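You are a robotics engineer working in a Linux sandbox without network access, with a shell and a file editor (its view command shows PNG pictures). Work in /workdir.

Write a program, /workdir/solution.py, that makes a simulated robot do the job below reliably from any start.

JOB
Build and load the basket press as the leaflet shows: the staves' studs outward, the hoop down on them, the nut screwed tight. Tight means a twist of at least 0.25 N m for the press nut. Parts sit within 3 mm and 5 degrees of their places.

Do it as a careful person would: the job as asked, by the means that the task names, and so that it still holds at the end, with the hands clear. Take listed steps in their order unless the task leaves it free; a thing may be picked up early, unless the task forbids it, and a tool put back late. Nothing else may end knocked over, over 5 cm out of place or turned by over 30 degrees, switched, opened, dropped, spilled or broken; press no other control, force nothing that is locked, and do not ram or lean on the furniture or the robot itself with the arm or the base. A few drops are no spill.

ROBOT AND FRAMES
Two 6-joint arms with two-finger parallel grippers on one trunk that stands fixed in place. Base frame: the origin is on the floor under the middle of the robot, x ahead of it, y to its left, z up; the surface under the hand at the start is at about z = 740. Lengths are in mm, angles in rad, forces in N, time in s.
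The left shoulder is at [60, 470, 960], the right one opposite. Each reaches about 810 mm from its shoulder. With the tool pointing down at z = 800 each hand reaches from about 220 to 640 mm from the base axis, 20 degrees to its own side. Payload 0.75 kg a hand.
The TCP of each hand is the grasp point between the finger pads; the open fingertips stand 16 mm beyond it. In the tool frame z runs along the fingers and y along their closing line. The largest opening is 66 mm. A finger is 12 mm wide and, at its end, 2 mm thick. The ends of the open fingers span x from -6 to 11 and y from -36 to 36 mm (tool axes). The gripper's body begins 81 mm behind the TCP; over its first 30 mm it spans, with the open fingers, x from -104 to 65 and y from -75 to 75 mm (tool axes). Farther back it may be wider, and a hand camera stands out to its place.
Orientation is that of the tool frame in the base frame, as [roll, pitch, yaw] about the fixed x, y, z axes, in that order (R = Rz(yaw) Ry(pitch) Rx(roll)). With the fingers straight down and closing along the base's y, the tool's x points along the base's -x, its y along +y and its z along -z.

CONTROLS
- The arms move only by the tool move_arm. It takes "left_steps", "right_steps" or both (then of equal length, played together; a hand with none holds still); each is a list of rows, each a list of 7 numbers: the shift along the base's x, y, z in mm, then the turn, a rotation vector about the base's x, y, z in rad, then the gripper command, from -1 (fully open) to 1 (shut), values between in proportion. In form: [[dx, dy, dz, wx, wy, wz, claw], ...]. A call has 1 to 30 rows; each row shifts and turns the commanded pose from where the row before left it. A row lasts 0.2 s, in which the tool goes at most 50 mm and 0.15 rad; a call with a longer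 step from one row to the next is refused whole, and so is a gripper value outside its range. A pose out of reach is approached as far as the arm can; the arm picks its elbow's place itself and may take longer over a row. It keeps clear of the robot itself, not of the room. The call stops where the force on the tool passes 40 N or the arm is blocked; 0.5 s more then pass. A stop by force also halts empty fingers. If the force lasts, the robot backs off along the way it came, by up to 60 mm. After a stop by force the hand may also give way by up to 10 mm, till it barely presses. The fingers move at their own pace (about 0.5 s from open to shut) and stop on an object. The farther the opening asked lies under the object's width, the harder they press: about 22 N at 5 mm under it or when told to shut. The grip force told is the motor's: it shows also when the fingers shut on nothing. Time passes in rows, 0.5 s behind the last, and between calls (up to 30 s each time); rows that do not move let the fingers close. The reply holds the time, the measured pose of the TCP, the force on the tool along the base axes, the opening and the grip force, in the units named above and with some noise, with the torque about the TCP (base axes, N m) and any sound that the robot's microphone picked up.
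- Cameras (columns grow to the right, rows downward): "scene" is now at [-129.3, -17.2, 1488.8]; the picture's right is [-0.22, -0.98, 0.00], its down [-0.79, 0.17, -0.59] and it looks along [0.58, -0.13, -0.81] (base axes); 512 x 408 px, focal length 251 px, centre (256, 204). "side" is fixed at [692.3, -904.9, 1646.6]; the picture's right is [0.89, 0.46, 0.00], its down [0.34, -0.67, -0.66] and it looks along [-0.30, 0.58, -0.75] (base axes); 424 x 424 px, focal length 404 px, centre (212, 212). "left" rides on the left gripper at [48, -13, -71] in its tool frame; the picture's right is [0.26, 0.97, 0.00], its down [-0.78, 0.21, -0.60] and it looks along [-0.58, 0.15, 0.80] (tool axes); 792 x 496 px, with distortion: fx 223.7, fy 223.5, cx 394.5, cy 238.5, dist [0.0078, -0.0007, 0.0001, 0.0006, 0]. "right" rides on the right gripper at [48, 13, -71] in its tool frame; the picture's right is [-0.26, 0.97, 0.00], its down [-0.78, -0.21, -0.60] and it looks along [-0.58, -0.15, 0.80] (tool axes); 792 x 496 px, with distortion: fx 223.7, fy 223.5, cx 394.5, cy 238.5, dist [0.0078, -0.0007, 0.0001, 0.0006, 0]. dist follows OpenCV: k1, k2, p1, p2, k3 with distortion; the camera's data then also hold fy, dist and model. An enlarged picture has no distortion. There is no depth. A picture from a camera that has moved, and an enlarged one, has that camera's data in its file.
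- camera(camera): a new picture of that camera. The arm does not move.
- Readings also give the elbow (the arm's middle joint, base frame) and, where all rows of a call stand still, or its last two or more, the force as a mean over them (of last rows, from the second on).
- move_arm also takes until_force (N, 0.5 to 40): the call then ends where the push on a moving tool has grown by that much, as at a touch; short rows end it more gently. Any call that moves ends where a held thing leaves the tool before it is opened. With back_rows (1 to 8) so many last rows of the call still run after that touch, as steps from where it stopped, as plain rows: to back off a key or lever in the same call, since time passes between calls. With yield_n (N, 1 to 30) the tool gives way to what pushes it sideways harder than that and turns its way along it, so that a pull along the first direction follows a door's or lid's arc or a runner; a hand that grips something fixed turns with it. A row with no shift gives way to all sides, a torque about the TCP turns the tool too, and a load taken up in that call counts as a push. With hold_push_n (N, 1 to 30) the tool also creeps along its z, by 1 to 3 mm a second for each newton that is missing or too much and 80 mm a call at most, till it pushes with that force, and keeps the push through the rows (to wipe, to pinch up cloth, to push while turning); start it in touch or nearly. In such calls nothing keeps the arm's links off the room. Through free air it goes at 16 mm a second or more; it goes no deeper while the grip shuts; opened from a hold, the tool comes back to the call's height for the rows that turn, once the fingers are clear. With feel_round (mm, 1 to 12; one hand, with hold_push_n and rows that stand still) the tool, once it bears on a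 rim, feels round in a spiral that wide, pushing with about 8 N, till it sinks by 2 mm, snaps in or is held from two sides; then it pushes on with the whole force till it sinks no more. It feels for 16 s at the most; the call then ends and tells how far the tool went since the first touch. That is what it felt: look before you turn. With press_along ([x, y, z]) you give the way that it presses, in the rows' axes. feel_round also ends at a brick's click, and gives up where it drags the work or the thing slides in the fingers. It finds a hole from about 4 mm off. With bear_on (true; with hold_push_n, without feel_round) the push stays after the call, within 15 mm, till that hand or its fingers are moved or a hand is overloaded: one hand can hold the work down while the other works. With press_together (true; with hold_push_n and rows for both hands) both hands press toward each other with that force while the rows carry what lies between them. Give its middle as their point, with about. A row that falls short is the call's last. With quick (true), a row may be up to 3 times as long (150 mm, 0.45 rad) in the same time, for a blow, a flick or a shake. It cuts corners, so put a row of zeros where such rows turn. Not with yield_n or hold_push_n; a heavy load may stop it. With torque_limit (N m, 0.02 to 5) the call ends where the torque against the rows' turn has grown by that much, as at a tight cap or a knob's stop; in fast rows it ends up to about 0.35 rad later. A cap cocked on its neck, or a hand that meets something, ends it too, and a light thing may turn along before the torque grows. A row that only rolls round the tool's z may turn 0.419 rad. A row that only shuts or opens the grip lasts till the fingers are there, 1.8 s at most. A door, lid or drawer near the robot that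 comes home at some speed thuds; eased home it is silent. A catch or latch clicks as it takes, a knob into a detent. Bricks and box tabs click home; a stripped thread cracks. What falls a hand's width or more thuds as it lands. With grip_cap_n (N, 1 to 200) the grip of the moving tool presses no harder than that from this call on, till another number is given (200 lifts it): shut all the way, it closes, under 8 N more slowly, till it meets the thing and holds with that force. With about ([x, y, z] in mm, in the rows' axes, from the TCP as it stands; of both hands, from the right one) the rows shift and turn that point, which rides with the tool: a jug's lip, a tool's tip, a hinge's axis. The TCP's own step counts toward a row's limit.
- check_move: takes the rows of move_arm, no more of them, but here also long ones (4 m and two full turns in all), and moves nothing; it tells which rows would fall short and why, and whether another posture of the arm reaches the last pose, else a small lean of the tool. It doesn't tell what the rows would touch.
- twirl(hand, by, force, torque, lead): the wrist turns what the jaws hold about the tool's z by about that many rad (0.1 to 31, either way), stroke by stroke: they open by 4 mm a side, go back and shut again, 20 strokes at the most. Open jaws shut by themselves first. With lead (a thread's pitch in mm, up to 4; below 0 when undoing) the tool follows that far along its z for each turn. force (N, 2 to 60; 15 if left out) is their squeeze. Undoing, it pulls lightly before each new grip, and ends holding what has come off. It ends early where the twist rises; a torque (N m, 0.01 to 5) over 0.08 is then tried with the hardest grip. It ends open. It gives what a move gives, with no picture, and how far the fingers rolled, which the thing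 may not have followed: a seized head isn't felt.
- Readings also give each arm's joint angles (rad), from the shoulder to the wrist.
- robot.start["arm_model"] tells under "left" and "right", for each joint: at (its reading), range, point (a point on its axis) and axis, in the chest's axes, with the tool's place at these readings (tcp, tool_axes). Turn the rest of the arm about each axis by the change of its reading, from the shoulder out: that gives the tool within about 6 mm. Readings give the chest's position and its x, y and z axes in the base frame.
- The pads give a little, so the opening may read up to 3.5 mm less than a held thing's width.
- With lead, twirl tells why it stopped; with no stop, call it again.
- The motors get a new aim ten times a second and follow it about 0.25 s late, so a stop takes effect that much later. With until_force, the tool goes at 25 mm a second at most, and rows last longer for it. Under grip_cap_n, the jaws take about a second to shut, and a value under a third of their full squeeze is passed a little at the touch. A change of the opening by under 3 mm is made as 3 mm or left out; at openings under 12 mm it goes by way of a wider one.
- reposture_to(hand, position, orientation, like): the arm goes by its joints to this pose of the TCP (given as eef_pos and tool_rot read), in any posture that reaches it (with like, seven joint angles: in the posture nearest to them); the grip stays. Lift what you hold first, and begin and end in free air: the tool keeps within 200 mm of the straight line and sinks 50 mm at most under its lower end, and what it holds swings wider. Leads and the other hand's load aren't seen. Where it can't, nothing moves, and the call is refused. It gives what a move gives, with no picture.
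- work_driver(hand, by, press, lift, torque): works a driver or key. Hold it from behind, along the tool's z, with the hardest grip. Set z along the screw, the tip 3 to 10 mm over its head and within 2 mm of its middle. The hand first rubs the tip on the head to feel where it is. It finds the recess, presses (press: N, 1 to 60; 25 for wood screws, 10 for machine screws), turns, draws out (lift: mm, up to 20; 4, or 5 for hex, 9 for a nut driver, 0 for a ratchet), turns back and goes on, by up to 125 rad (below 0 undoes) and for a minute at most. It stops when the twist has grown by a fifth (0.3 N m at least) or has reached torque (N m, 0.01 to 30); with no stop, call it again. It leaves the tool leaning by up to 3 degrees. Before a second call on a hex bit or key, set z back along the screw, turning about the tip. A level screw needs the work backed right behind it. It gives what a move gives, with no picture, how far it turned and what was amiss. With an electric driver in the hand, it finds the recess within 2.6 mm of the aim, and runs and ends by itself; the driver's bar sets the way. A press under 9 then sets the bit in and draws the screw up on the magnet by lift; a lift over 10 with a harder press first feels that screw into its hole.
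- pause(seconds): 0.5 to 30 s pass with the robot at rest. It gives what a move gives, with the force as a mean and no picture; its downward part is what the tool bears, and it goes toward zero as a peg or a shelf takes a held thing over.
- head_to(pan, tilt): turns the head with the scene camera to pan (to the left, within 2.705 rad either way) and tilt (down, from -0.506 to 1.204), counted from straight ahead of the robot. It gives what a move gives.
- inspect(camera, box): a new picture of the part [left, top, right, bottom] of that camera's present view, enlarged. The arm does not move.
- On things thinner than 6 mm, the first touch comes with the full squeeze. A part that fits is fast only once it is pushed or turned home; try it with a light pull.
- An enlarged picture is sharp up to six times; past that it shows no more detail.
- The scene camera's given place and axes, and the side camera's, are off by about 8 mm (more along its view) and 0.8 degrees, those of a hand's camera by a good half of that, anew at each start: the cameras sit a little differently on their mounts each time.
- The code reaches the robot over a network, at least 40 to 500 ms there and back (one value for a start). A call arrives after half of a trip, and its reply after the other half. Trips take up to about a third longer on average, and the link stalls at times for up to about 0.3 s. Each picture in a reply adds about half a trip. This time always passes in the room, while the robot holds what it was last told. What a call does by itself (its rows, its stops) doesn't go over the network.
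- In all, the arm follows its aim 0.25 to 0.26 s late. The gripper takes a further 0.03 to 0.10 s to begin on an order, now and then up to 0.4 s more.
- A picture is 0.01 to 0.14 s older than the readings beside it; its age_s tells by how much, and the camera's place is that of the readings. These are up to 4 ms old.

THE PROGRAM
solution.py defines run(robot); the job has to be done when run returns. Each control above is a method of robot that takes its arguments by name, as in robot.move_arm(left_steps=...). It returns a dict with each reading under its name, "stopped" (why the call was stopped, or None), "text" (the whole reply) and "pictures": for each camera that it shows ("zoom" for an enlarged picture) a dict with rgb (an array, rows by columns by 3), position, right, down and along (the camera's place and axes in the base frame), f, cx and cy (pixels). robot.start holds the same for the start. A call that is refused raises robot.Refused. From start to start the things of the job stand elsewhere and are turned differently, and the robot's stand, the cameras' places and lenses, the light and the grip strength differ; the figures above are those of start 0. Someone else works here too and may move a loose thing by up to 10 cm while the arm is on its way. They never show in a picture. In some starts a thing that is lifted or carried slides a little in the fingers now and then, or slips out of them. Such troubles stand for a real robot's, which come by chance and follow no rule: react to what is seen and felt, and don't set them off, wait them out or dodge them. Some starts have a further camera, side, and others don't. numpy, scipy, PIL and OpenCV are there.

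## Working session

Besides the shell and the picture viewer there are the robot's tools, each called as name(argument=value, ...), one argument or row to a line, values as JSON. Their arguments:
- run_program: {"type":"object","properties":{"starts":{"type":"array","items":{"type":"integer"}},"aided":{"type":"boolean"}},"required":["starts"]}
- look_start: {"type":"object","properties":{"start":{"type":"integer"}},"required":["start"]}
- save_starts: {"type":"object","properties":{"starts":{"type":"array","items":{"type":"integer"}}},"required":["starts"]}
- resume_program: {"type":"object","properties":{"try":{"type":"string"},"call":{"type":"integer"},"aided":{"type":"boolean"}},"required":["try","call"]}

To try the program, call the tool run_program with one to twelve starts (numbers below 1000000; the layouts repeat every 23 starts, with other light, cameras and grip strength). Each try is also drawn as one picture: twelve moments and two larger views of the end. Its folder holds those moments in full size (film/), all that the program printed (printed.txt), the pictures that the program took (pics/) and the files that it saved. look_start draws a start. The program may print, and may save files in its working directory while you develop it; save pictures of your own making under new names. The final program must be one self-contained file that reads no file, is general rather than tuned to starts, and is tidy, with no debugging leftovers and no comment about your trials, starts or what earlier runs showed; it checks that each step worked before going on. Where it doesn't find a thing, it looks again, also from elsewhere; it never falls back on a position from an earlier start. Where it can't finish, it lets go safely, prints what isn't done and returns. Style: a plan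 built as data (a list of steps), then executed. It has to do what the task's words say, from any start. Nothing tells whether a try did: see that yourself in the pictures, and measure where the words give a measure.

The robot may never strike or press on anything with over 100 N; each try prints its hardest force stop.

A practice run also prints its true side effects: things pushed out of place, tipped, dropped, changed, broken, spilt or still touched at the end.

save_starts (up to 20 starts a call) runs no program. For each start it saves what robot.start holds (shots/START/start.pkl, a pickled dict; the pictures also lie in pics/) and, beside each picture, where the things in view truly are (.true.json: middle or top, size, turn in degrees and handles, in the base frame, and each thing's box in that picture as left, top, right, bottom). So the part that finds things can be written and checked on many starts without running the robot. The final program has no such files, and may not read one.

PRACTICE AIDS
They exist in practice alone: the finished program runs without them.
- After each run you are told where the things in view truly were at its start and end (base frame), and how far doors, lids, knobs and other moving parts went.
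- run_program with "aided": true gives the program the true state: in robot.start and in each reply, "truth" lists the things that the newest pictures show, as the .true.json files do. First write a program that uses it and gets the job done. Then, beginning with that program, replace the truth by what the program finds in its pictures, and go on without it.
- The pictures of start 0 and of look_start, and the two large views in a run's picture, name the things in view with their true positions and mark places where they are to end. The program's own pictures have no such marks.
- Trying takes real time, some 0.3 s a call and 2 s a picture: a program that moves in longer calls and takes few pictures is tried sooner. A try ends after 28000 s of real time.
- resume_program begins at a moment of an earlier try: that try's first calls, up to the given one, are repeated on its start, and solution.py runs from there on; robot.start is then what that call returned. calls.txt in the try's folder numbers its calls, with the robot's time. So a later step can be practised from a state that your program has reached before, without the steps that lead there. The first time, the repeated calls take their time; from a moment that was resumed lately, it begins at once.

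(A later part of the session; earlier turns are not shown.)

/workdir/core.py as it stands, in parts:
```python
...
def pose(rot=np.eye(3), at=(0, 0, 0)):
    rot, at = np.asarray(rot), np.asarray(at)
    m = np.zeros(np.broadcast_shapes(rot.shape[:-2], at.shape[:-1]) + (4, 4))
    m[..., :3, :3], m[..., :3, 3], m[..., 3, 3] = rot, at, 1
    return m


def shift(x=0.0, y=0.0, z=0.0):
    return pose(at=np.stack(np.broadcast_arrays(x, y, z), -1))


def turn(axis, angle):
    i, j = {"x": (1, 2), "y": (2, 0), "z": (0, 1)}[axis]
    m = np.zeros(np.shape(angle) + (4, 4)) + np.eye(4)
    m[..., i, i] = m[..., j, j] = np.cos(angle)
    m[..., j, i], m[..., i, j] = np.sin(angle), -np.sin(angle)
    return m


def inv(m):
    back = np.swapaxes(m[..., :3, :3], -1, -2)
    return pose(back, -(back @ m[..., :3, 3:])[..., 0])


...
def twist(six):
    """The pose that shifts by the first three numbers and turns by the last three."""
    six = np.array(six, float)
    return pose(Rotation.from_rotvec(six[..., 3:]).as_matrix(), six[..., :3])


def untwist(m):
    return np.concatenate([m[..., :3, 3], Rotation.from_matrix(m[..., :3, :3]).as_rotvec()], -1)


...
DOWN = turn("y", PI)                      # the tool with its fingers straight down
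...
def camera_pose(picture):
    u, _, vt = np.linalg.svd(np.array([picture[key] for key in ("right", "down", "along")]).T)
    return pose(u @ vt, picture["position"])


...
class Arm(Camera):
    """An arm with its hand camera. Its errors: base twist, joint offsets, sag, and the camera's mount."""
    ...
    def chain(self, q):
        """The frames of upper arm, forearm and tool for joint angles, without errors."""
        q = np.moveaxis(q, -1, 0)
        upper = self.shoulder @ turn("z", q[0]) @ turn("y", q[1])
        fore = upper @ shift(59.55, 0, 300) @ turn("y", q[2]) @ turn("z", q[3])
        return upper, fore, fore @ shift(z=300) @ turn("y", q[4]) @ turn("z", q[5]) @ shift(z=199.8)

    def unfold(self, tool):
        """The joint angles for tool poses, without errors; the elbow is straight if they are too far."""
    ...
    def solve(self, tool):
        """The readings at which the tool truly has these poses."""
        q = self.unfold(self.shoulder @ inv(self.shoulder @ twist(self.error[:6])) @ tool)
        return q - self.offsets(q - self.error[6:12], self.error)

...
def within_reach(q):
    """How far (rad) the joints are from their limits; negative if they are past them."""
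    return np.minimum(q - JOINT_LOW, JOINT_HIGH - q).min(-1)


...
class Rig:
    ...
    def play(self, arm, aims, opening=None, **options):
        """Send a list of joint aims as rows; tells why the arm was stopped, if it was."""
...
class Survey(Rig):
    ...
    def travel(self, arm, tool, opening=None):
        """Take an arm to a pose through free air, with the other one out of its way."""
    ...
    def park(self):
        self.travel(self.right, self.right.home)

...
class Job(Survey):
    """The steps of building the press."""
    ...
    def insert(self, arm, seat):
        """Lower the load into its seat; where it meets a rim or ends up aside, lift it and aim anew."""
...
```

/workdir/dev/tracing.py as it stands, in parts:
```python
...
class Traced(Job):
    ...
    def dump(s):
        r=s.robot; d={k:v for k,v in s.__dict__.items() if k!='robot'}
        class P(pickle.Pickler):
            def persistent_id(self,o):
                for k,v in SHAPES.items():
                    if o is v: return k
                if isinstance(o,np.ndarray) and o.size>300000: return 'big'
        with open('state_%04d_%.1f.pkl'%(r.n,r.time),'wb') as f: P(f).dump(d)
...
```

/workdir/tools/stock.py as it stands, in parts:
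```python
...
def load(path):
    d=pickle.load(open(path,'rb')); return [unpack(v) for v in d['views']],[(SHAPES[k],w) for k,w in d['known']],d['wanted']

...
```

```bash
cd /workdir && cp solution.py dev/wrapper.py && cat solution.py && cat > solution.py <<'EOF'
import sys; sys.path.insert(0,'/workdir/dev')
from harness import *
def run(robot):
    job=Job(robot); D=[]
    rng=np.random.default_rng(5)
    def go(arm,aims,tag):
        q0=arm.q.copy(); a0=arm.aim.copy()
        job.play(arm,aims); D.append((arm.name,tag,q0,a0,arm.aim.copy(),arm.q.copy(),arm.force.copy()))
    job.park()
    for arm in job.arms:
        n=0
        while n<14:
            r=rng.uniform(250,720); a=rng.uniform(0.1,1.2)*-arm.side
            p=arm.shoulder[:3,3]+(r*np.cos(a),r*np.sin(a),0); p[2]=rng.uniform(1010,1080)
            lean=np.clip((r-450)/270*0.9+rng.normal()*0.15,-0.2,1.1)
            T=pose(at=p)@turn('z',a)@turn('y',-lean)@turn('z',rng.uniform(-2,2))@DOWN
            q=arm.solve(T)
            if within_reach(q)<0.06 or p[0]>540 or p[0]<230 or p[1]*arm.side<-200: continue
            try:
                q0=arm.q.copy(); a0=arm.aim.copy(); job.travel(arm,T)
            except Trouble as t: continue
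            n+=1
            D.append((arm.name,'travel',q0,a0,arm.aim.copy(),arm.q.copy(),arm.force.copy()))
            s=rng.choice([-1,1],6); c=arm.aim.copy()
            go(arm,[c+s*0.02,c+s*0.04,c+s*0.04],'big')
            go(arm,[c+s*0.02,c,c-s*0.02,c-s*0.04,c-s*0.04],'big')
            if n%3==0:
                for k in range(10): go(arm,[arm.aim+s*0.004]*2,'small')
                go(arm,[arm.aim]*2,'still'); go(arm,[arm.aim]*10,'still')
        job.park()
    pickle.dump(D,open('lag.pkl','wb'))
EOF
```

```text
import sys
sys.path.insert(0,'/workdir/dev')
from tracing import main
def run(robot): main(robot)
```

run_program(
  starts=[0,29],
)

```text
start 0: the program ran to its end; ended at 398 s after 190 calls; force stops 0; side effects: none; picture: runs/019_start0/film.png
truly, at the start (base frame, mm): oak stave middle [308.0, 195.0, 792.0], turned -113.0 degrees; oak stave middle [306.0, 292.0, 792.0], turned 86.0 degrees; oak stave middle [524.0, -269.0, 792.0], turned 156.0 degrees; oak stave middle [520.0, -189.0, 792.0], turned 50.0 degrees; oak stave middle [243.0, 203.0, 792.0], turned -15.0 degrees; oak stave middle [534.0, 56.0, 792.0], turned 10.0 degrees; oak stave middle [232.0, -226.0, 792.0], turned -169.0 degrees; oak stave middle [468.0, -326.0, 792.0], turned 54.0 degrees; iron hoop middle [488.0, -524.0, 748.0], turned -27.0 degrees; pomace parcel middle [456.0, -104.0, 780.0], turned 126.0 degrees; half board middle [280.0, -364.0, 753.0], turned -55.0 degrees; press block middle [271.0, -708.0, 753.0], turned 79.0 degrees; pomace parcel middle [312.0, 92.0, 780.0], turned -75.0 degrees; half board middle [259.0, -561.0, 753.0], turned -21.0 degrees; press block middle [420.0, -699.0, 753.0], turned -32.0 degrees; press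 nut middle [236.0, -14.0, 756.0], turned 87.0 degrees
truly, at the end (base frame, mm): oak stave middle [308.0, 195.0, 792.0], turned -113.0 degrees; oak stave middle [306.0, 292.0, 792.0], turned 86.0 degrees; oak stave middle [524.0, -269.0, 792.0], turned 156.0 degrees; oak stave middle [520.0, -189.0, 792.0], turned 50.0 degrees; oak stave middle [243.0, 203.0, 792.0], turned -15.0 degrees; oak stave middle [534.0, 56.0, 792.0], turned 10.0 degrees; oak stave middle [232.0, -226.0, 792.0], turned -169.0 degrees; oak stave middle [468.0, -326.0, 792.0], turned 54.0 degrees; iron hoop middle [488.0, -524.0, 748.0], turned -27.0 degrees; pomace parcel middle [456.0, -104.0, 780.0], turned 126.0 degrees; half board middle [280.0, -364.0, 753.0], turned -55.0 degrees; press block middle [271.0, -708.0, 753.0], turned 79.0 degrees; pomace parcel middle [312.0, 92.0, 780.0], turned -75.0 degrees; half board middle [259.0, -561.0, 753.0], turned -21.0 degrees; press block middle [420.0, -699.0, 753.0], turned -32.0 degrees; press nut middle [236.0, -14.0, 756.0], turned 87.0 degrees

start 29: the program ran to its end; ended at 364 s after 190 calls; force stops 0; side effects: none; picture: runs/019_start29/film.png
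truly, at the start (base frame, mm): oak stave middle [604.0, 101.0, 792.0], turned -113.0 degrees; oak stave middle [575.0, -106.0, 792.0], turned 119.0 degrees; oak stave middle [602.0, 299.0, 792.0], turned 23.0 degrees; oak stave middle [585.0, 157.0, 792.0], turned 156.0 degrees; oak stave middle [521.0, -22.0, 792.0], turned -165.0 degrees; oak stave middle [358.0, 74.0, 792.0], turned -165.0 degrees; oak stave middle [345.0, 134.0, 792.0], turned -134.0 degrees; oak stave middle [614.0, -173.0, 747.0], turned -107.0 degrees; iron hoop middle [510.0, -323.0, 748.0], turned -77.0 degrees; pomace parcel middle [336.0, -6.0, 780.0], turned 85.0 degrees; half board middle [365.0, -305.0, 753.0], turned -84.0 degrees; press block middle [254.0, -431.0, 753.0], turned -38.0 degrees; pomace parcel middle [348.0, 245.0, 780.0], turned 73.0 degrees; half board middle [345.0, -471.0, 753.0], turned -110.0 degrees; press block middle [582.0, -624.0, 753.0], turned 65.0 degrees; press nut middle [289.0, -241.0, 756.0], turned -87.0 degrees
truly, at the end (base frame, mm): oak stave middle [604.0, 101.0, 792.0], turned -113.0 degrees; oak stave middle [575.0, -106.0, 792.0], turned 119.0 degrees; oak stave middle [602.0, 299.0, 792.0], turned 23.0 degrees; oak stave middle [585.0, 157.0, 792.0], turned 156.0 degrees; oak stave middle [521.0, -22.0, 792.0], turned -165.0 degrees; oak stave middle [358.0, 74.0, 792.0], turned -165.0 degrees; oak stave middle [345.0, 134.0, 792.0], turned -134.0 degrees; oak stave middle [614.0, -173.0, 747.0], turned -107.0 degrees; iron hoop middle [510.0, -323.0, 748.0], turned -77.0 degrees; pomace parcel middle [336.0, -6.0, 780.0], turned 85.0 degrees; half board middle [365.0, -305.0, 753.0], turned -84.0 degrees; press block middle [254.0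, -431.0, 753.0], turned -38.0 degrees; pomace parcel middle [348.0, 245.0, 780.0], turned 73.0 degrees; half board middle [345.0, -471.0, 753.0], turned -110.0 degrees; press block middle [582.0, -624.0, 753.0], turned 65.0 degrees; press nut middle [289.0, -241.0, 756.0], turned -87.0 degrees
```

```bash
cd /workdir && cp dev/wrapper.py solution.py && cat > /tmp/lag1.py <<'EOF'
import sys; sys.path.insert(0,'/workdir/dev')
from harness import *
import matplotlib
EOF
python -c "import matplotlib" 2>&1; cat > /tmp/lag1.py <<'EOF'
import sys; sys.path.insert(0,'/workdir/dev')
from harness import *
np.set_printoptions(precision=1,suppress=True,linewidth=200)
for run in ('019_start0','019_start29'):
    D=pickle.load(open(f'/workdir/runs/{run}/lag.pkl','rb'))
    for name in ('right','left'):
        print(run,name)
        R=[d for d in D if d[0]==name]
        for i,d in enumerate(R):
            if d[1]=='travel':
                a,b=R[i+1],R[i+2]
                la,lb=(a[5]-a[4])*1000,(b[5]-b[4])*1000; s=np.sign(a[4]-a[3])
                print(' q',d[5].round(2)*10,' mid',(la+lb)/2,' half',s*(lb-la)/2)
EOF
python /tmp/lag1.py
```

```text
Traceback (most recent call last):
  File "<string>", line 1, in <module>
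    import matplotlib
ModuleNotFoundError: No module named 'matplotlib'
019_start0 right
 q [ 9.9  5.6  9.7 -0.1  9.8 17.8]  mid [  5.6  19.4  12.  -11.   -2.3  11.6]  half [-1.9 18.9 11.8  8.2  5.9  0.2]
 q [  8.5  -1.2  16.9   0.1  17.9 -15.7]  mid [-2.5 13.1 -1.   3.3  9.6 -1.7]  half [ 4.8 10.9  8.3  3.6  5.6  2.2]
 q [ 6.6 -2.3 19.   0.  16.7  7. ]  mid [ 4.5  5.8  8.   0.6 -3.7  3.2]  half [4.1 6.8 4.9 5.3 6.6 2.7]
 q [11.3  2.5 12.8  0.1 15.7 -9.7]  mid [-2.2 18.5  1.1  6.4  8.  -4.9]  half [ 4.2 13.   4.6  6.2  5.   1.9]
 q [ 8.   1.3 15.7  0.  16.4 -5.4]  mid [-2.9 15.1 -0.9  5.6  4.9 -0.6]  half [ 0.6 10.9  6.5  3.2  4.4  2.5]
 q [ 9.7  4.  11.1  0.1 18.2 -4.5]  mid [-2.4 15.4  2.5  6.2  0.5 -0.7]  half [ 1.2 16.3 -0.9  3.8  9.3  1.7]
 q [ 6.3  6.5  5.3  0.  19.4  3.9]  mid [-0.6 14.9 16.2  2.1 -9.4 -2.2]  half [ 0.3 20.4 16.9  4.1 10.6  5.9]
 q [  1.   -1.3  18.5   0.   16.3 -17.2]  mid [-0.3 13.9 -1.8  2.6 10.3 -0.7]  half [0.1 8.2 6.  3.9 6.3 1.5]
 q [10.5  4.4 11.  -0.  11.8  4. ]  mid [-2.2 20.2  6.   4.  -0.7 -8.6]  half [ 0.8 15.1  4.6  2.7  5.2  0.7]
 q [ 8.7  4.3 12.6 -0.1  9.5 14.2]  mid [ 1.6 19.6  9.5 -8.9 -4.3  6.7]  half [ 0.2 13.5  2.9  4.2 -0.   0.7]
 q [ 7.6  1.1 14.  -0.  18.1  5.4]  mid [-0.3  7.9  9.1  1.8 -3.5 -3.5]  half [2.2 8.4 8.3 2.9 1.2 2.2]
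 q [10.6  1.3 14.7  0.  17.5 -1.4]  mid [-3.1 11.7  6.   6.2  2.4 -1.4]  half [ 1.7 10.7  6.1  2.2  5.4  2.9]
 q [ 6.9 -1.7 18.2 -0.1 16.8 19.1]  mid [ 6.7  6.4  6.  -6.1  1.   2.4]  half [5.4 8.2 8.  1.8 5.  5.6]
 q [ 6.8  6.4  7.   0.1 14.2 -4.6]  mid [-2.6 23.   6.2  7.7  0.1 -8. ]  half [-0.5 16.4  5.1  4.8  5.2  3. ]
019_start0 left
 q [-3.9  3.5 12.5 -0.1 15.3 10.1]  mid [  4.7  20.3 -10.2 -10.5  26.4   4.1]  half [ 0.2 13.8  8.3  5.8  0.6  3.2]
 q [-1.7  1.7 15.  -0.1 17.   0. ]  mid [  8.5   9.3  -0.2 -10.1   6.9   5.1]  half [-0.1 10.2  4.5  3.5  4.2  0.6]
 q [-11.1   1.7  15.3  -0.1  10.8  10. ]  mid [  4.1  16.7 -12.4 -12.5  31.6   9.1]  half [ 0.8 13.6  7.   2.9  2.6 -0.5]
 q [ -5.7   1.   14.9   0.1  17.6 -15.7]  mid [1.8 5.4 2.1 2.6 3.6 3.6]  half [ 0.8  8.  10.1  3.1  5.2  1.7]
 q [ -6.6   4.6  10.9   0.   12.9 -13. ]  mid [-0.5 10.7  6.8  2.5  0.4 -4.8]  half [ 1.9 19.8 -4.7  5.8  8.4  4.6]
 q [-10.6   4.   11.3  -0.   18.5   5.5]  mid [  1.5  14.8  -7.3 -10.1  17.6   0.4]  half [ 0.3 14.2  9.9  0.2 -0.7  1.4]
 q [-6.9 -1.3 17.8  0.  16.9 13.8]  mid [  6.   11.9 -11.3  -7.4  25.2   6.3]  half [2.6 9.  5.8 3.2 1.4 4.2]
 q [-10.8   1.6  13.2   0.   18.6  -1. ]  mid [ 2.6  9.4 -4.8 -5.8 11.3 -0.5]  half [ 3.4 10.2  4.2  2.9  1.6  3.6]
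 q [-9.7  3.7 12.5  0.   9.4 17.4]  mid [  2.4  24.  -22.8  -5.9  40.    7.1]  half [ 0.8 20.7 -2.   3.5 -0.9  1.9]
 q [-7.6  3.3 12.  -0.1 13.2  9.7]  mid [  6.5  12.1  -9.2 -12.3  24.4   9.2]  half [ 1.  13.   5.   0.8  2.4  1.3]
 q [-9.6  4.1 11.7 -0.1 17.5 12.1]  mid [  4.7  13.4 -11.9 -10.8  24.7  -1.1]  half [-0.9 17.8 -0.5  2.3  7.4  3.9]
 q [ -1.8  -1.8  18.9   0.1  16.  -13.6]  mid [-1.8 -4.9 -8.9  6.6 22.7 -2. ]  half [ 1.1 12.5  2.   2.4 -1.3  6.1]
 q [-1.6 -1.3 16.9 -0.1 18.  19.4]  mid [  5.5  10.9 -17.8  -4.8  29.9   1.1]  half [ 3.3  9.7  5.6  3.8  3.1 -1.2]
 q [-4.1  6.6  5.6  0.  18.8 -3.8]  mid [  0.6  24.5 -23.3  -1.2  23.5   0.3]  half [-0.  15.9  5.5  2.9  1.4  3.3]
019_start29 right
 q [ 9.9  5.6  9.6 -0.1  9.8 17.8]  mid [  1.2  14.6  11.6 -10.4   0.7   6.6]  half [-1.3 13.9  3.1  7.2 -1.4  1.1]
 q [  8.5  -1.2  16.9   0.1  17.9 -15.7]  mid [-1.2 15.8 -6.3  4.1 16.7 -2.5]  half [2.4 9.2 7.6 3.5 4.9 0.8]
 q [ 6.6 -2.4 19.   0.  16.7  7. ]  mid [-0.7 -3.7 10.6  2.9  0.7 -3.8]  half [-2.9  7.4  8.4  4.8  2.9 -1.4]
 q [11.3  2.5 12.8  0.1 15.8 -9.7]  mid [-4.5 18.5 -2.5  9.4 10.1 -3.1]  half [ 3.1 12.2  1.9  1.7 -0.6  2.8]
 q [ 8.   1.3 15.8  0.1 16.4 -5.5]  mid [-2.7  7.1 12.9  8.3  4.3 -2.8]  half [ 2.5 12.2  3.7  1.5  6.6  1.2]
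 q [ 9.8  4.  11.2  0.1 18.2 -4.5]  mid [-3.6 13.1  2.1  9.2  2.5 -1.9]  half [ 2.1 15.9 -1.6  3.8  6.2  0.1]
 q [ 6.3  6.4  5.5  0.  19.3  3.9]  mid [ -3.4  -1.1  39.    6.9 -18.4  -1.2]  half [  2.1   1.7 -16.8   3.7  -9.8  -1.8]
 q [  1.   -1.2  18.4  -0.   16.2 -17.1]  mid [-6.8 17.8 -7.9  1.7 16.6 -8.2]  half [-0.8 10.5 11.6  5.7  0.9  1. ]
 q [10.5  4.4 10.9  0.1 11.8  4. ]  mid [-3.   8.  21.7  9.7 -9.3 -8.5]  half [-1.5 15.5  3.8  6.3  6.5 -1. ]
 q [ 8.7  4.2 12.6 -0.2  9.4 14.2]  mid [  2.8   9.7  20.5  -5.8 -10.2   6.5]  half [ 0.7 11.1  0.4  3.3 -1.9  0.2]
 q [ 7.6  1.1 14.   0.  18.2  5.4]  mid [-3.2  3.2 13.5  7.5 -3.3 -1.2]  half [ 1.3 12.3  0.8  0.1  9.1  2.6]
 q [10.6  1.3 14.7  0.  17.5 -1.4]  mid [-9.   8.8  3.3  7.9  4.3 -5.3]  half [4.  9.6 7.7 4.7 4.6 5.5]
 q [ 6.9 -1.7 18.2 -0.1 16.8 19.1]  mid [ 1.2  0.5  8.9 -5.   0.7 -2.5]  half [2.1 9.5 7.9 2.8 5.4 0.5]
 q [ 6.8  6.4  6.9  0.  14.3 -4.6]  mid [-2.2 19.8  7.6  7.8  5.8 -3.5]  half [-1.7 10.2 11.   2.5 -2.3  0.9]
019_start29 left
 q [-3.9  3.5 12.6 -0.1 15.3 10.1]  mid [ 7.2 20.6 -3.  -6.3 13.5  8. ]  half [ 0.5 14.9 11.5  1.6  1.3  6. ]
 q [-1.7  1.7 14.9 -0.1 16.8 -0. ]  mid [ 6.   7.1 10.2 -6.8  2.9  3.6]  half [ 1.9 10.2  4.1  1.6  7.6  4.1]
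 q [-11.1   1.6  15.3  -0.1  10.7  10.1]  mid [ 5.1 11.7  8.9 -9.5  7.2 10.4]  half [ 1.3 13.2  3.9  0.9 -0.7  2.9]
 q [ -5.6   1.   14.9   0.1  17.5 -15.6]  mid [-2.4  4.9  9.6  7.1  1.8  1.8]  half [ 1.1 10.4  8.7  3.   3.   3.7]
 q [ -6.6   4.6  10.9  -0.   13.  -13. ]  mid [-3.2  8.5 16.7  7.5 -6.  -7.4]  half [ 1.2 14.1  5.5  4.6  6.4  6. ]
 q [-10.7   3.9  11.4   0.   18.4   5.5]  mid [  2.5  13.9   8.  -10.4   3.8   0.5]  half [ 0.7 14.6 13.   2.8  2.9  4.5]
 q [-7.  -1.4 17.9  0.  16.9 13.7]  mid [ 3.  11.   0.  -2.  14.1  3.6]  half [ 1.3 10.6  9.7  3.5  4.7  5.1]
 q [-10.8   1.7  13.1   0.   18.6  -0.9]  mid [ 0.7  7.2  4.9 -3.   3.9  2.5]  half [-0.6 13.   9.7  1.7  5.5  1. ]
 q [-9.7  3.7 12.5 -0.   9.5 17.3]  mid [ 1.9 14.2  6.4 -6.2 18.4  8.3]  half [ 0.2 14.   4.5  0.3  0.1  4.3]
 q [-7.6  3.3 12.  -0.1 13.1  9.6]  mid [ 3.6 15.  -2.8 -8.2 13.8  8.6]  half [ 2.1  9.3  2.3  5.5 10.7  5.2]
 q [-9.6  4.1 11.7 -0.1 17.5 12.1]  mid [ 2.2 15.7 -5.9 -8.2 19.6  1.1]  half [-0.9 15.   3.6  2.8  5.3  4. ]
 q [ -1.8  -1.8  18.9   0.2  16.  -13.6]  mid [-0.2 -0.9  2.6  5.8  9.1  0.5]  half [ 1.8  7.9 12.9  4.2  8.3  5.6]
 q [-1.6 -1.4 16.9 -0.1 18.  19.4]  mid [10.3  9.3 -6.1 -7.  23.4  7.8]  half [ 0.3 11.2  2.   3.6 -0.   3.8]
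 q [-4.1  6.4  6.   0.  18.6 -3.8]  mid [  3.7   5.6  22.9  -3.7 -10.    1.8]  half [-2.1  7.8 -7.9  3.9 12.9  2.3]
```

```bash
cd /workdir && cat > /tmp/lag2.py <<'EOF'
import sys; sys.path.insert(0,'/workdir/dev')
from harness import *
np.set_printoptions(precision=1,suppress=True,linewidth=200)
D=pickle.load(open(f'/workdir/runs/019_start29/lag.pkl','rb'))
R=[d for d in D if d[0]=='right']
n=0
for i,d in enumerate(R):
    if d[1]=='small' and R[i-1][1]=='big':
        s=np.sign(d[4]-d[3]); q0=d[2]; n+=1
        print('posture',q0.round(2)*10,'s',s)
        for e in R[i:i+12]: print('   ',e[1],(e[5]-q0)*s*1000,e[6])
        if n==3: break
st=pickle.load(open('/workdir/shots/0/start.pkl','rb'))
print([k for k in st]); print(st['text'][:1500])
EOF
python /tmp/lag2.py
```

```text
posture [ 7.  -2.8 19.4  0.4 17.1  7.4] s [-1.  1. -1. -1. -1. -1.]
    small [ 1.7 -0.7 -0.4 -0.7 -1.  -0.3] [-0.7  0.1 -0.7]
    small [ 9.4 -0.  -0.6 -0.5  1.   7.3] [-0.3 -0.1 -0.9]
    small [12.6  0.6  0.5  2.9  3.4 10.4] [-2.  -1.9 -1.7]
    small [16.5  4.   3.2  9.  12.5 13.6] [-1.2  0.  -0.8]
    small [21.   5.   6.5 11.3 14.5 18.8] [-2.2 -1.8 -0.5]
    small [26.2 14.8 14.9 17.2 12.6 22.5] [-2.  -2.1 -1.6]
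    small [30.3 17.6 15.3 18.  23.3 28.8] [-1.7 -1.8 -1. ]
    small [32.6 22.  18.8 28.5 26.3 32.3] [-1.8 -1.5 -1.9]
    small [31.3 26.6 21.3 29.5 29.8 30.8] [-2.5 -0.8 -1.2]
    small [36.4 28.1 23.  33.7 39.  37.1] [-0.8 -0.1 -1. ]
    still [36.5 27.4 22.9 34.7 40.  35. ] [-0.8 -0.2 -1.2]
    still [35.8 28.2 25.  35.2 39.3 34.3] [-2.1 -0.2 -1.4]
posture [10.2  3.8 10.6 -0.3 17.8 -4.8] s [-1.  1.  1.  1.  1.  1.]
    small [ 1.9 -1.2  1.8  0.5 -1.5  0.2] [-0.7  0.5 -0.2]
    small [ 6.2 -0.7  4.6  5.5  1.1  2.1] [2.1 3.4 1.5]
    small [ 7.4 -1.1  7.1  6.8  7.5  3.4] [1.4 2.8 0.6]
    small [11.4 -1.2 12.1  9.1  9.1 13.1] [1.  1.9 1.7]
    small [16.1 -0.5 13.5 13.  21.4 13.7] [-1.5  0.  -0.3]
    small [19.5  4.5 14.7 13.8 27.4 24.1] [-0.9 -0.8 -0.6]
    small [24.9  3.6 25.2 22.6 25.4 26. ] [0.7 0.9 0.4]
    small [26.1  5.  29.5 23.5 27.8 29.4] [-0.1  1.   1.6]
    small [31.3  7.3 36.  29.7 30.4 34.2] [0.1 0.  2.3]
    small [34.5  7.9 40.4 35.7 30.3 38.6] [0.4 0.4 1. ]
    still [34.3  8.9 39.6 34.9 31.9 38.8] [-0.2 -0.1  0.8]
    still [34.7 10.6 39.6 34.7 32.5 37.5] [-0.2  0.6  1.1]
posture [10.1  4.3 10.6 -0.3 11.3  3.6] s [1. 1. 1. 1. 1. 1.]
    small [ 3.8 -1.7  1.5 -5.2 -3.   5.7] [ 1.8  1.9 -0.1]
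    small [ 4.8 -0.4 -1.4  1.1  7.7  6.6] [-2.  -2.  -2.2]
    small [ 9.  -2.6  2.3  3.6  4.9 13.8] [0.5 1.9 1.3]
    small [14.  -2.7 21.3  4.6  1.8 20.1] [1.8 2.6 1. ]
    small [16.3 -1.6 18.5 10.2 13.7 21.8] [-1.4 -1.9 -1.2]
    small [21.7 -1.4 21.8 10.5 14.5 27.5] [1.7 1.9 2.4]
    small [25.7 -2.3 26.1 19.8 21.1 27.8] [-1.  -1.2 -0.3]
    small [33.4 -1.  30.8 20.8 20.9 35.5] [-0.6 -0.3  1.3]
    small [36.3  6.9 29.2 22.4 31.8 38.9] [-1.2 -2.  -0.7]
    small [40.2  8.4 34.2 28.5 29.  44.9] [-0.2 -0.2  0.8]
    still [40.   9.1 33.5 29.5 30.8 44.7] [-0.5 -0.3  0. ]
    still [40.1 10.4 33.3 29.2 32.2 43.5] [-0.4  0.   0.1]
['stopped', 'text', 'time_s', 'left_eef_pos', 'left_tool_rot', 'left_ft_force', 'left_ft_torque', 'left_gripper_width', 'left_finger_force', 'left_joint angles', 'left_elbow', 'right_eef_pos', 'right_tool_rot', 'right_ft_force', 'right_ft_torque', 'right_gripper_width', 'right_finger_force', 'right_joint angles', 'right_elbow', 'chest position', 'chest axes', 'head pan, tilt', 'pictures', 'arm_model']
time_s: 0.0
left_eef_pos: [283.7, 50.5, 1081.9]
left_tool_rot: [3.128, -0.007, 3.136]
left_ft_force: [0.5, -0.6, 0.9]
left_ft_torque: [0.03, 0.02, 0.04]
left_gripper_width: 65.9
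left_finger_force: 0.1
left_joint angles: [1.08, 0.475, 0.0, 0.819, 0.002, 1.864, 1.075]
left_elbow: [150.1, 302.0, 1200.0]
right_eef_pos: [334.9, -250.2, 1083.2]
right_tool_rot: [-3.133, -0.01, -3.14]
right_ft_force: [0.9, 0.3, 0.3]
right_ft_torque: [0.03, -0.02, 0.02]
right_gripper_width: 65.9
right_finger_force: 0.1
right_joint angles: [0.675, -0.012, 0.0, 1.51, 0.0, 1.66, 0.672]
right_elbow: [103.9, -434.9, 1260.9]
chest position: [-0.0, -0.2, 960.1]
chest axes: [[1.0, 0.0, 0.0], [0.0, 1.0, 0.0], [0.0, 0.0, 1.0]]
head pan, tilt: [-0.216, 0.937]
```

```bash
cd /workdir && cat > /tmp/lag3.py <<'EOF'
import sys; sys.path.insert(0,'/workdir/dev')
from harness import *
np.set_printoptions(precision=1,suppress=True,linewidth=200)
for s in range(0,23,2):
    st=pickle.load(open(f'/workdir/shots/{s}/start.pkl','rb'))
    for n in ('left','right'):
        a=Arm(n,st); j=np.array(st[n+'_joint angles']); q=j[[0,1,3,4,5,6]]
        T=a.chain(q)[2]; R=a.chain(a.q)[2]
        print(s,n,'dq',(a.q-q)*1000,'j3',j[2],'tool',untwist(inv(T)@R)*[1,1,1,1e3,1e3,1e3],'mount',untwist(inv(T)@camera_pose(st['pictures'][n]))*[1,1,1,1e3,1e3,1e3])
print(st['left_tool_rot'],st['left_joint angles'],st['left_eef_pos'],{k:v for k,v in st['pictures']['left'].items() if k!='rgb'})
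EOF
python /tmp/lag3.py
```

```text
0 left dq [-2161.     -1.2     1.5    -1.7    -1.4 -2150.3] j3 0.0 tool [   4.7 -838.9   11.2  -27.2   -2.5   11.1] mount [  52.4 -853.7  -58.9 -565.8 -407.5 1282. ]
0 right dq [-0.3 -1.7  0.5 -0.5 -2.   1.1] j3 0.0 tool [-0.2 -0.1 -0.5 -1.6 -2.8  1.4] mount [  48.5   12.4  -71.2 -450.2 -583.8 1760.8]
2 left dq [-2088.      0.1    -0.8     0.8     0.6 -2080.2] j3 0.0 tool [   2.6 -698.     9.1  -26.9   -0.8    7.5] mount [  51.  -713.   -61.2 -565.  -405.5 1279. ]
2 right dq [ 0.4 -1.8  1.  -0.5 -1.2  1.1] j3 0.0 tool [ 0.1 -0.1 -0.5 -1.5 -1.4  0.9] mount [  48.7   12.5  -71.5 -449.2 -582.8 1759.8]
4 left dq [-1325.9    -0.6    -0.3     1.     -0.6 -1321.1] j3 0.0 tool [   1.  -412.9    4.2  -21.3   -1.8    4.5] mount [  48.7 -427.5  -66.5 -563.5 -409.6 1275. ]
4 right dq [ 0.4  0.1 -1.4 -1.2  0.8  1. ] j3 0.0 tool [-0.  -0.  -0.3  0.2 -1.2  1. ] mount [  48.2   12.5  -71.  -452.  -584.6 1760.7]
6 left dq [-1766.9     1.     -2.6     1.1     0.7 -1756.1] j3 0.0 tool [   2.9 -622.9    7.5  -25.3   -1.5   10.5] mount [  51.7 -636.2  -63.  -564.3 -408.3 1280.3]
6 right dq [ 0.1 -1.9  2.4  0.2 -0.4  1.5] j3 0.0 tool [ 0.3 -0.4 -0.1 -0.   0.3  1.4] mount [  48.3   12.8  -70.9 -448.7 -584.1 1759.4]
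8 left dq [-1249.3    -0.3     0.9    -3.7    -0.4 -1247.2] j3 0.0 tool [   0.7 -315.     2.1  -12.9   -0.     3.2] mount [  47.9 -328.4  -68.5 -555.5 -411.8 1270.6]
8 right dq [ 0.1 -0.2 -2.   0.3  0.9 -0.9] j3 0.0 tool [ 0.   0.1 -0.6 -0.3 -1.4 -1.1] mount [  47.9   12.7  -71.2 -450.1 -583.  1758.9]
10 left dq [-2084.3     0.1     0.6    -2.7    -2.5 -2076.9] j3 0.0 tool [   2.7 -673.2    8.   -22.1   -2.     8.1] mount [  51.6 -687.1  -62.7 -562.6 -407.8 1275. ]
10 right dq [ 0.1 -0.6 -0.1 -0.7 -0.5  2.3] j3 0.0 tool [-0.1 -0.  -0.3 -0.6 -1.2  2.4] mount [  49.1   13.3  -70.2 -449.  -583.  1759.5]
12 left dq [-1734.9    -0.6     0.4     1.3    -0.8 -1730. ] j3 0.0 tool [   1.7 -565.9    7.   -25.1   -1.7    4.5] mount [  48.7 -580.3  -62.5 -564.6 -405.9 1276. ]
12 right dq [-0.6 -1.   2.9 -0.3 -2.   0.6] j3 0.0 tool [-0.3 -0.1  0.3  0.  -0.3  1.4] mount [  48.    12.6  -70.6 -447.1 -583.1 1760.6]
14 left dq [-2131.      0.9    -0.3     1.5     1.1 -2120. ] j3 0.0 tool [   4.9 -791.7   11.   -29.1   -0.6   10.5] mount [  52.8 -806.4  -59.5 -566.2 -405.5 1282.5]
14 right dq [ 0.5 -0.2  0.7  0.2 -2.9 -0.2] j3 0.0 tool [-0.2  0.4  0.1 -1.7 -1.8 -0.6] mount [  48.5   13.   -70.9 -450.1 -583.8 1759.3]
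16 left dq [-2085.8     0.9    -0.6    -2.7    -1.  -2078.3] j3 0.0 tool [   3.2 -692.8    7.5  -21.2   -1.5    8. ] mount [  50.5 -706.2  -62.8 -559.9 -408.4 1275.6]
16 right dq [ 1.2 -1.7  0.  -1.4 -0.1  1.4] j3 0.0 tool [ 0.3 -0.1 -0.7 -0.9 -2.2  0.4] mount [  48.4   12.3  -71.6 -449.  -582.6 1756.6]
18 left dq [-2087.6     1.1    -0.9     0.9    -0.3 -2079.7] j3 0.0 tool [   2.3 -692.     9.4  -26.9   -0.8    7.5] mount [  51.  -706.3  -61.1 -565.9 -405.8 1277. ]
18 right dq [ 1.  -2.1 -0.1 -1.  -0.6  2.1] j3 0.0 tool [ 0.3 -0.1 -0.9 -1.9 -2.2  1.4] mount [  48.4   12.9  -71.4 -451.2 -583.8 1759.4]
20 left dq [-2158.1     0.8    -1.     -2.5     0.8 -2148.6] j3 0.0 tool [   5.3 -835.4   12.2  -30.1   -1.    10.3] mount [  53.3 -850.3  -58.3 -566.1 -402.9 1282.3]
20 right dq [-0.9  0.4 -0.8 -0.3 -0.  -0.9] j3 0.0 tool [-0.3 -0.1 -0.1 -0.1 -0.5  0. ] mount [  48.    12.6  -70.9 -447.3 -582.5 1758.3]
22 left dq [-2119.1    -0.1    -1.8    -2.6     1.6 -2108.5] j3 0.0 tool [   4.3 -772.1   10.4  -28.9   -1.3   10.9] mount [  52.1 -785.7  -59.9 -569.5 -404.7 1279.7]
22 right dq [-1.2 -1.5  0.9  0.4 -0.1  0.2] j3 0.0 tool [-0.1 -0.5 -0.3 -0.8 -0.1  1.3] mount [  48.    12.3  -71.3 -451.5 -581.8 1759.7]
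[3.127, -0.009, 3.136] [1.059, 0.321, 0.0, 1.065, 0.002, 1.773, 1.054] [276.2, 83.9, 1081.8] {'position': array([ 229.2,   71. , 1152.8]), 'right': array([-0.3,  1. ,  0. ]), 'down': array([0.8, 0.2, 0.6]), 'along': array([ 0.6,  0.2, -0.8]), 'f': 223.7, 'cx': 394.5, 'cy': 238.5, 'fy': 223.5, 'dist': array([ 0., -0.,  0.,  0.,  0.]), 'model': 'radial', 'age_s': 0.097}
```

```bash
cd /workdir && cat > /tmp/lag4.py <<'EOF'
import sys; sys.path.insert(0,'/workdir/dev')
from harness import *
np.set_printoptions(precision=1,suppress=True,linewidth=200)
st=pickle.load(open('/workdir/shots/0/start.pkl','rb'))
def torques(arm,q,m=(1.2,1.0,1.0)):
    def U(q):
        u,f,t=arm.chain(q)
        return (m[0]*(u@shift(20,0,170))[...,2,3]+m[1]*(f@shift(0,0,150))[...,2,3]+m[2]*(t@shift(-8,0,-120))[...,2,3])*9.81e-3
    return np.stack([(U(q+e*1e-4)-U(q))/1e-4 for e in np.eye(6)],-1)
for run in ('019_start0','019_start29'):
    D=pickle.load(open(f'/workdir/runs/{run}/lag.pkl','rb'))
    for name in ('right','left'):
        arm=Arm(name,st)
        R=[d for d in D if d[0]==name and d[1] in('big',) and d[5][2]>0.62]
        q0,a0,a1,q=(np.array([d[k] for d in R]) for k in (2,3,4,5))
        way=np.sign(q-q0)*(np.abs(q-q0)>0.006); w=np.abs(way)
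        T=arm.chain(a1)[2]; tau=torques(arm,q)
        def res(x):
            C=shift(*x[:3])@T@twist(np.r_[0,0,0,x[3:6]/1000])
            lag=(q-arm.unfold(C))*1000
            return lag+x[6:12]*tau+way*(x[12:18]+x[18:24]*np.abs(tau))
        r=least_squares(lambda x:np.r_[(res(x)*w).ravel(),x[6:12]*0.02,x[18:24]*0.1],np.zeros(24),loss='soft_l1',f_scale=2)
        x=r.x; print(run,name,len(R),'dp',x[:3],'dR',x[3:6],'sag',x[6:12],'fric',x[12:18],x[18:24]); e=res(x)*w
        print('    rms',np.sqrt((e**2).sum(0)/w.sum(0)),'mean|tau|',np.abs(tau).mean(0))
        J=np.array([(arm.chain(q+d*1e-3)[2]-arm.chain(q)[2])[:,:3,3] for d in np.eye(6)]); print('    tcp rms',np.sqrt((np.einsum('jnk,nj->nk',J,e)**2).mean(0)))
EOF
python /tmp/lag4.py
```

```text
019_start0 right 26 dp [-0.3  0.2  1.4] dR [-5.2 -4.7 -1.5] sag [-0.   2.3  1.5 -7.6  2.  82.8] fric [ 1.5  3.6 12.5  3.   5.5  2.4] [ -0.    1.2  -1.5  18.8  -1.9 -17.3]
    rms [2.7 2.5 3.8 1.9 2.8 2.8] mean|tau| [0.  7.2 4.4 0.1 0.2 0. ]
    tcp rms [0.9 0.8 0.8]
019_start0 left 26 dp [-1.3  1.4  6.6] dR [ 8.6 -6.6 -0.9] sag [-0.   2.6  1.2 -3.1 14.3 51.6] fric [ 1.5  1.6 28.9  2.9  1.3  2.7] [-0.   1.5 -5.3  2.5  2.3 -0. ]
    rms [2.1 3.7 4.7 2.5 4.8 2.6] mean|tau| [0.  7.2 4.4 0.1 0.2 0. ]
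    tcp rms [0.8 0.6 1.8]
019_start29 right 27 dp [-1.3 -1.1  2.7] dR [-9.4 -7.  -0.6] sag [  0.    2.6   1.1  34.2  13.7 -48.1] fric [ 0.7  7.9 21.4  2.2  4.8  1.3] [ -0.    0.5  -3.7   7.1 -11.7  -4.1]
    rms [3.3 4.1 7.9 2.4 4.8 3.2] mean|tau| [0.  7.3 4.4 0.1 0.2 0. ]
    tcp rms [1.4 0.9 1.5]
019_start29 left 27 dp [-1.4  1.4  3.5] dR [ 6.2 -6.8  0.6] sag [-0.   2.4  1.3  0.5 -4.5 50.1] fric [ 0.9  5.6 35.7  2.6  6.4  4.6] [ -0.    0.8  -6.4   4.  -11.3   3.4]
    rms [2.  3.4 6.5 2.8 4.8 2.1] mean|tau| [0.  7.3 4.4 0.1 0.2 0. ]
    tcp rms [0.8 1.  1.5]
```

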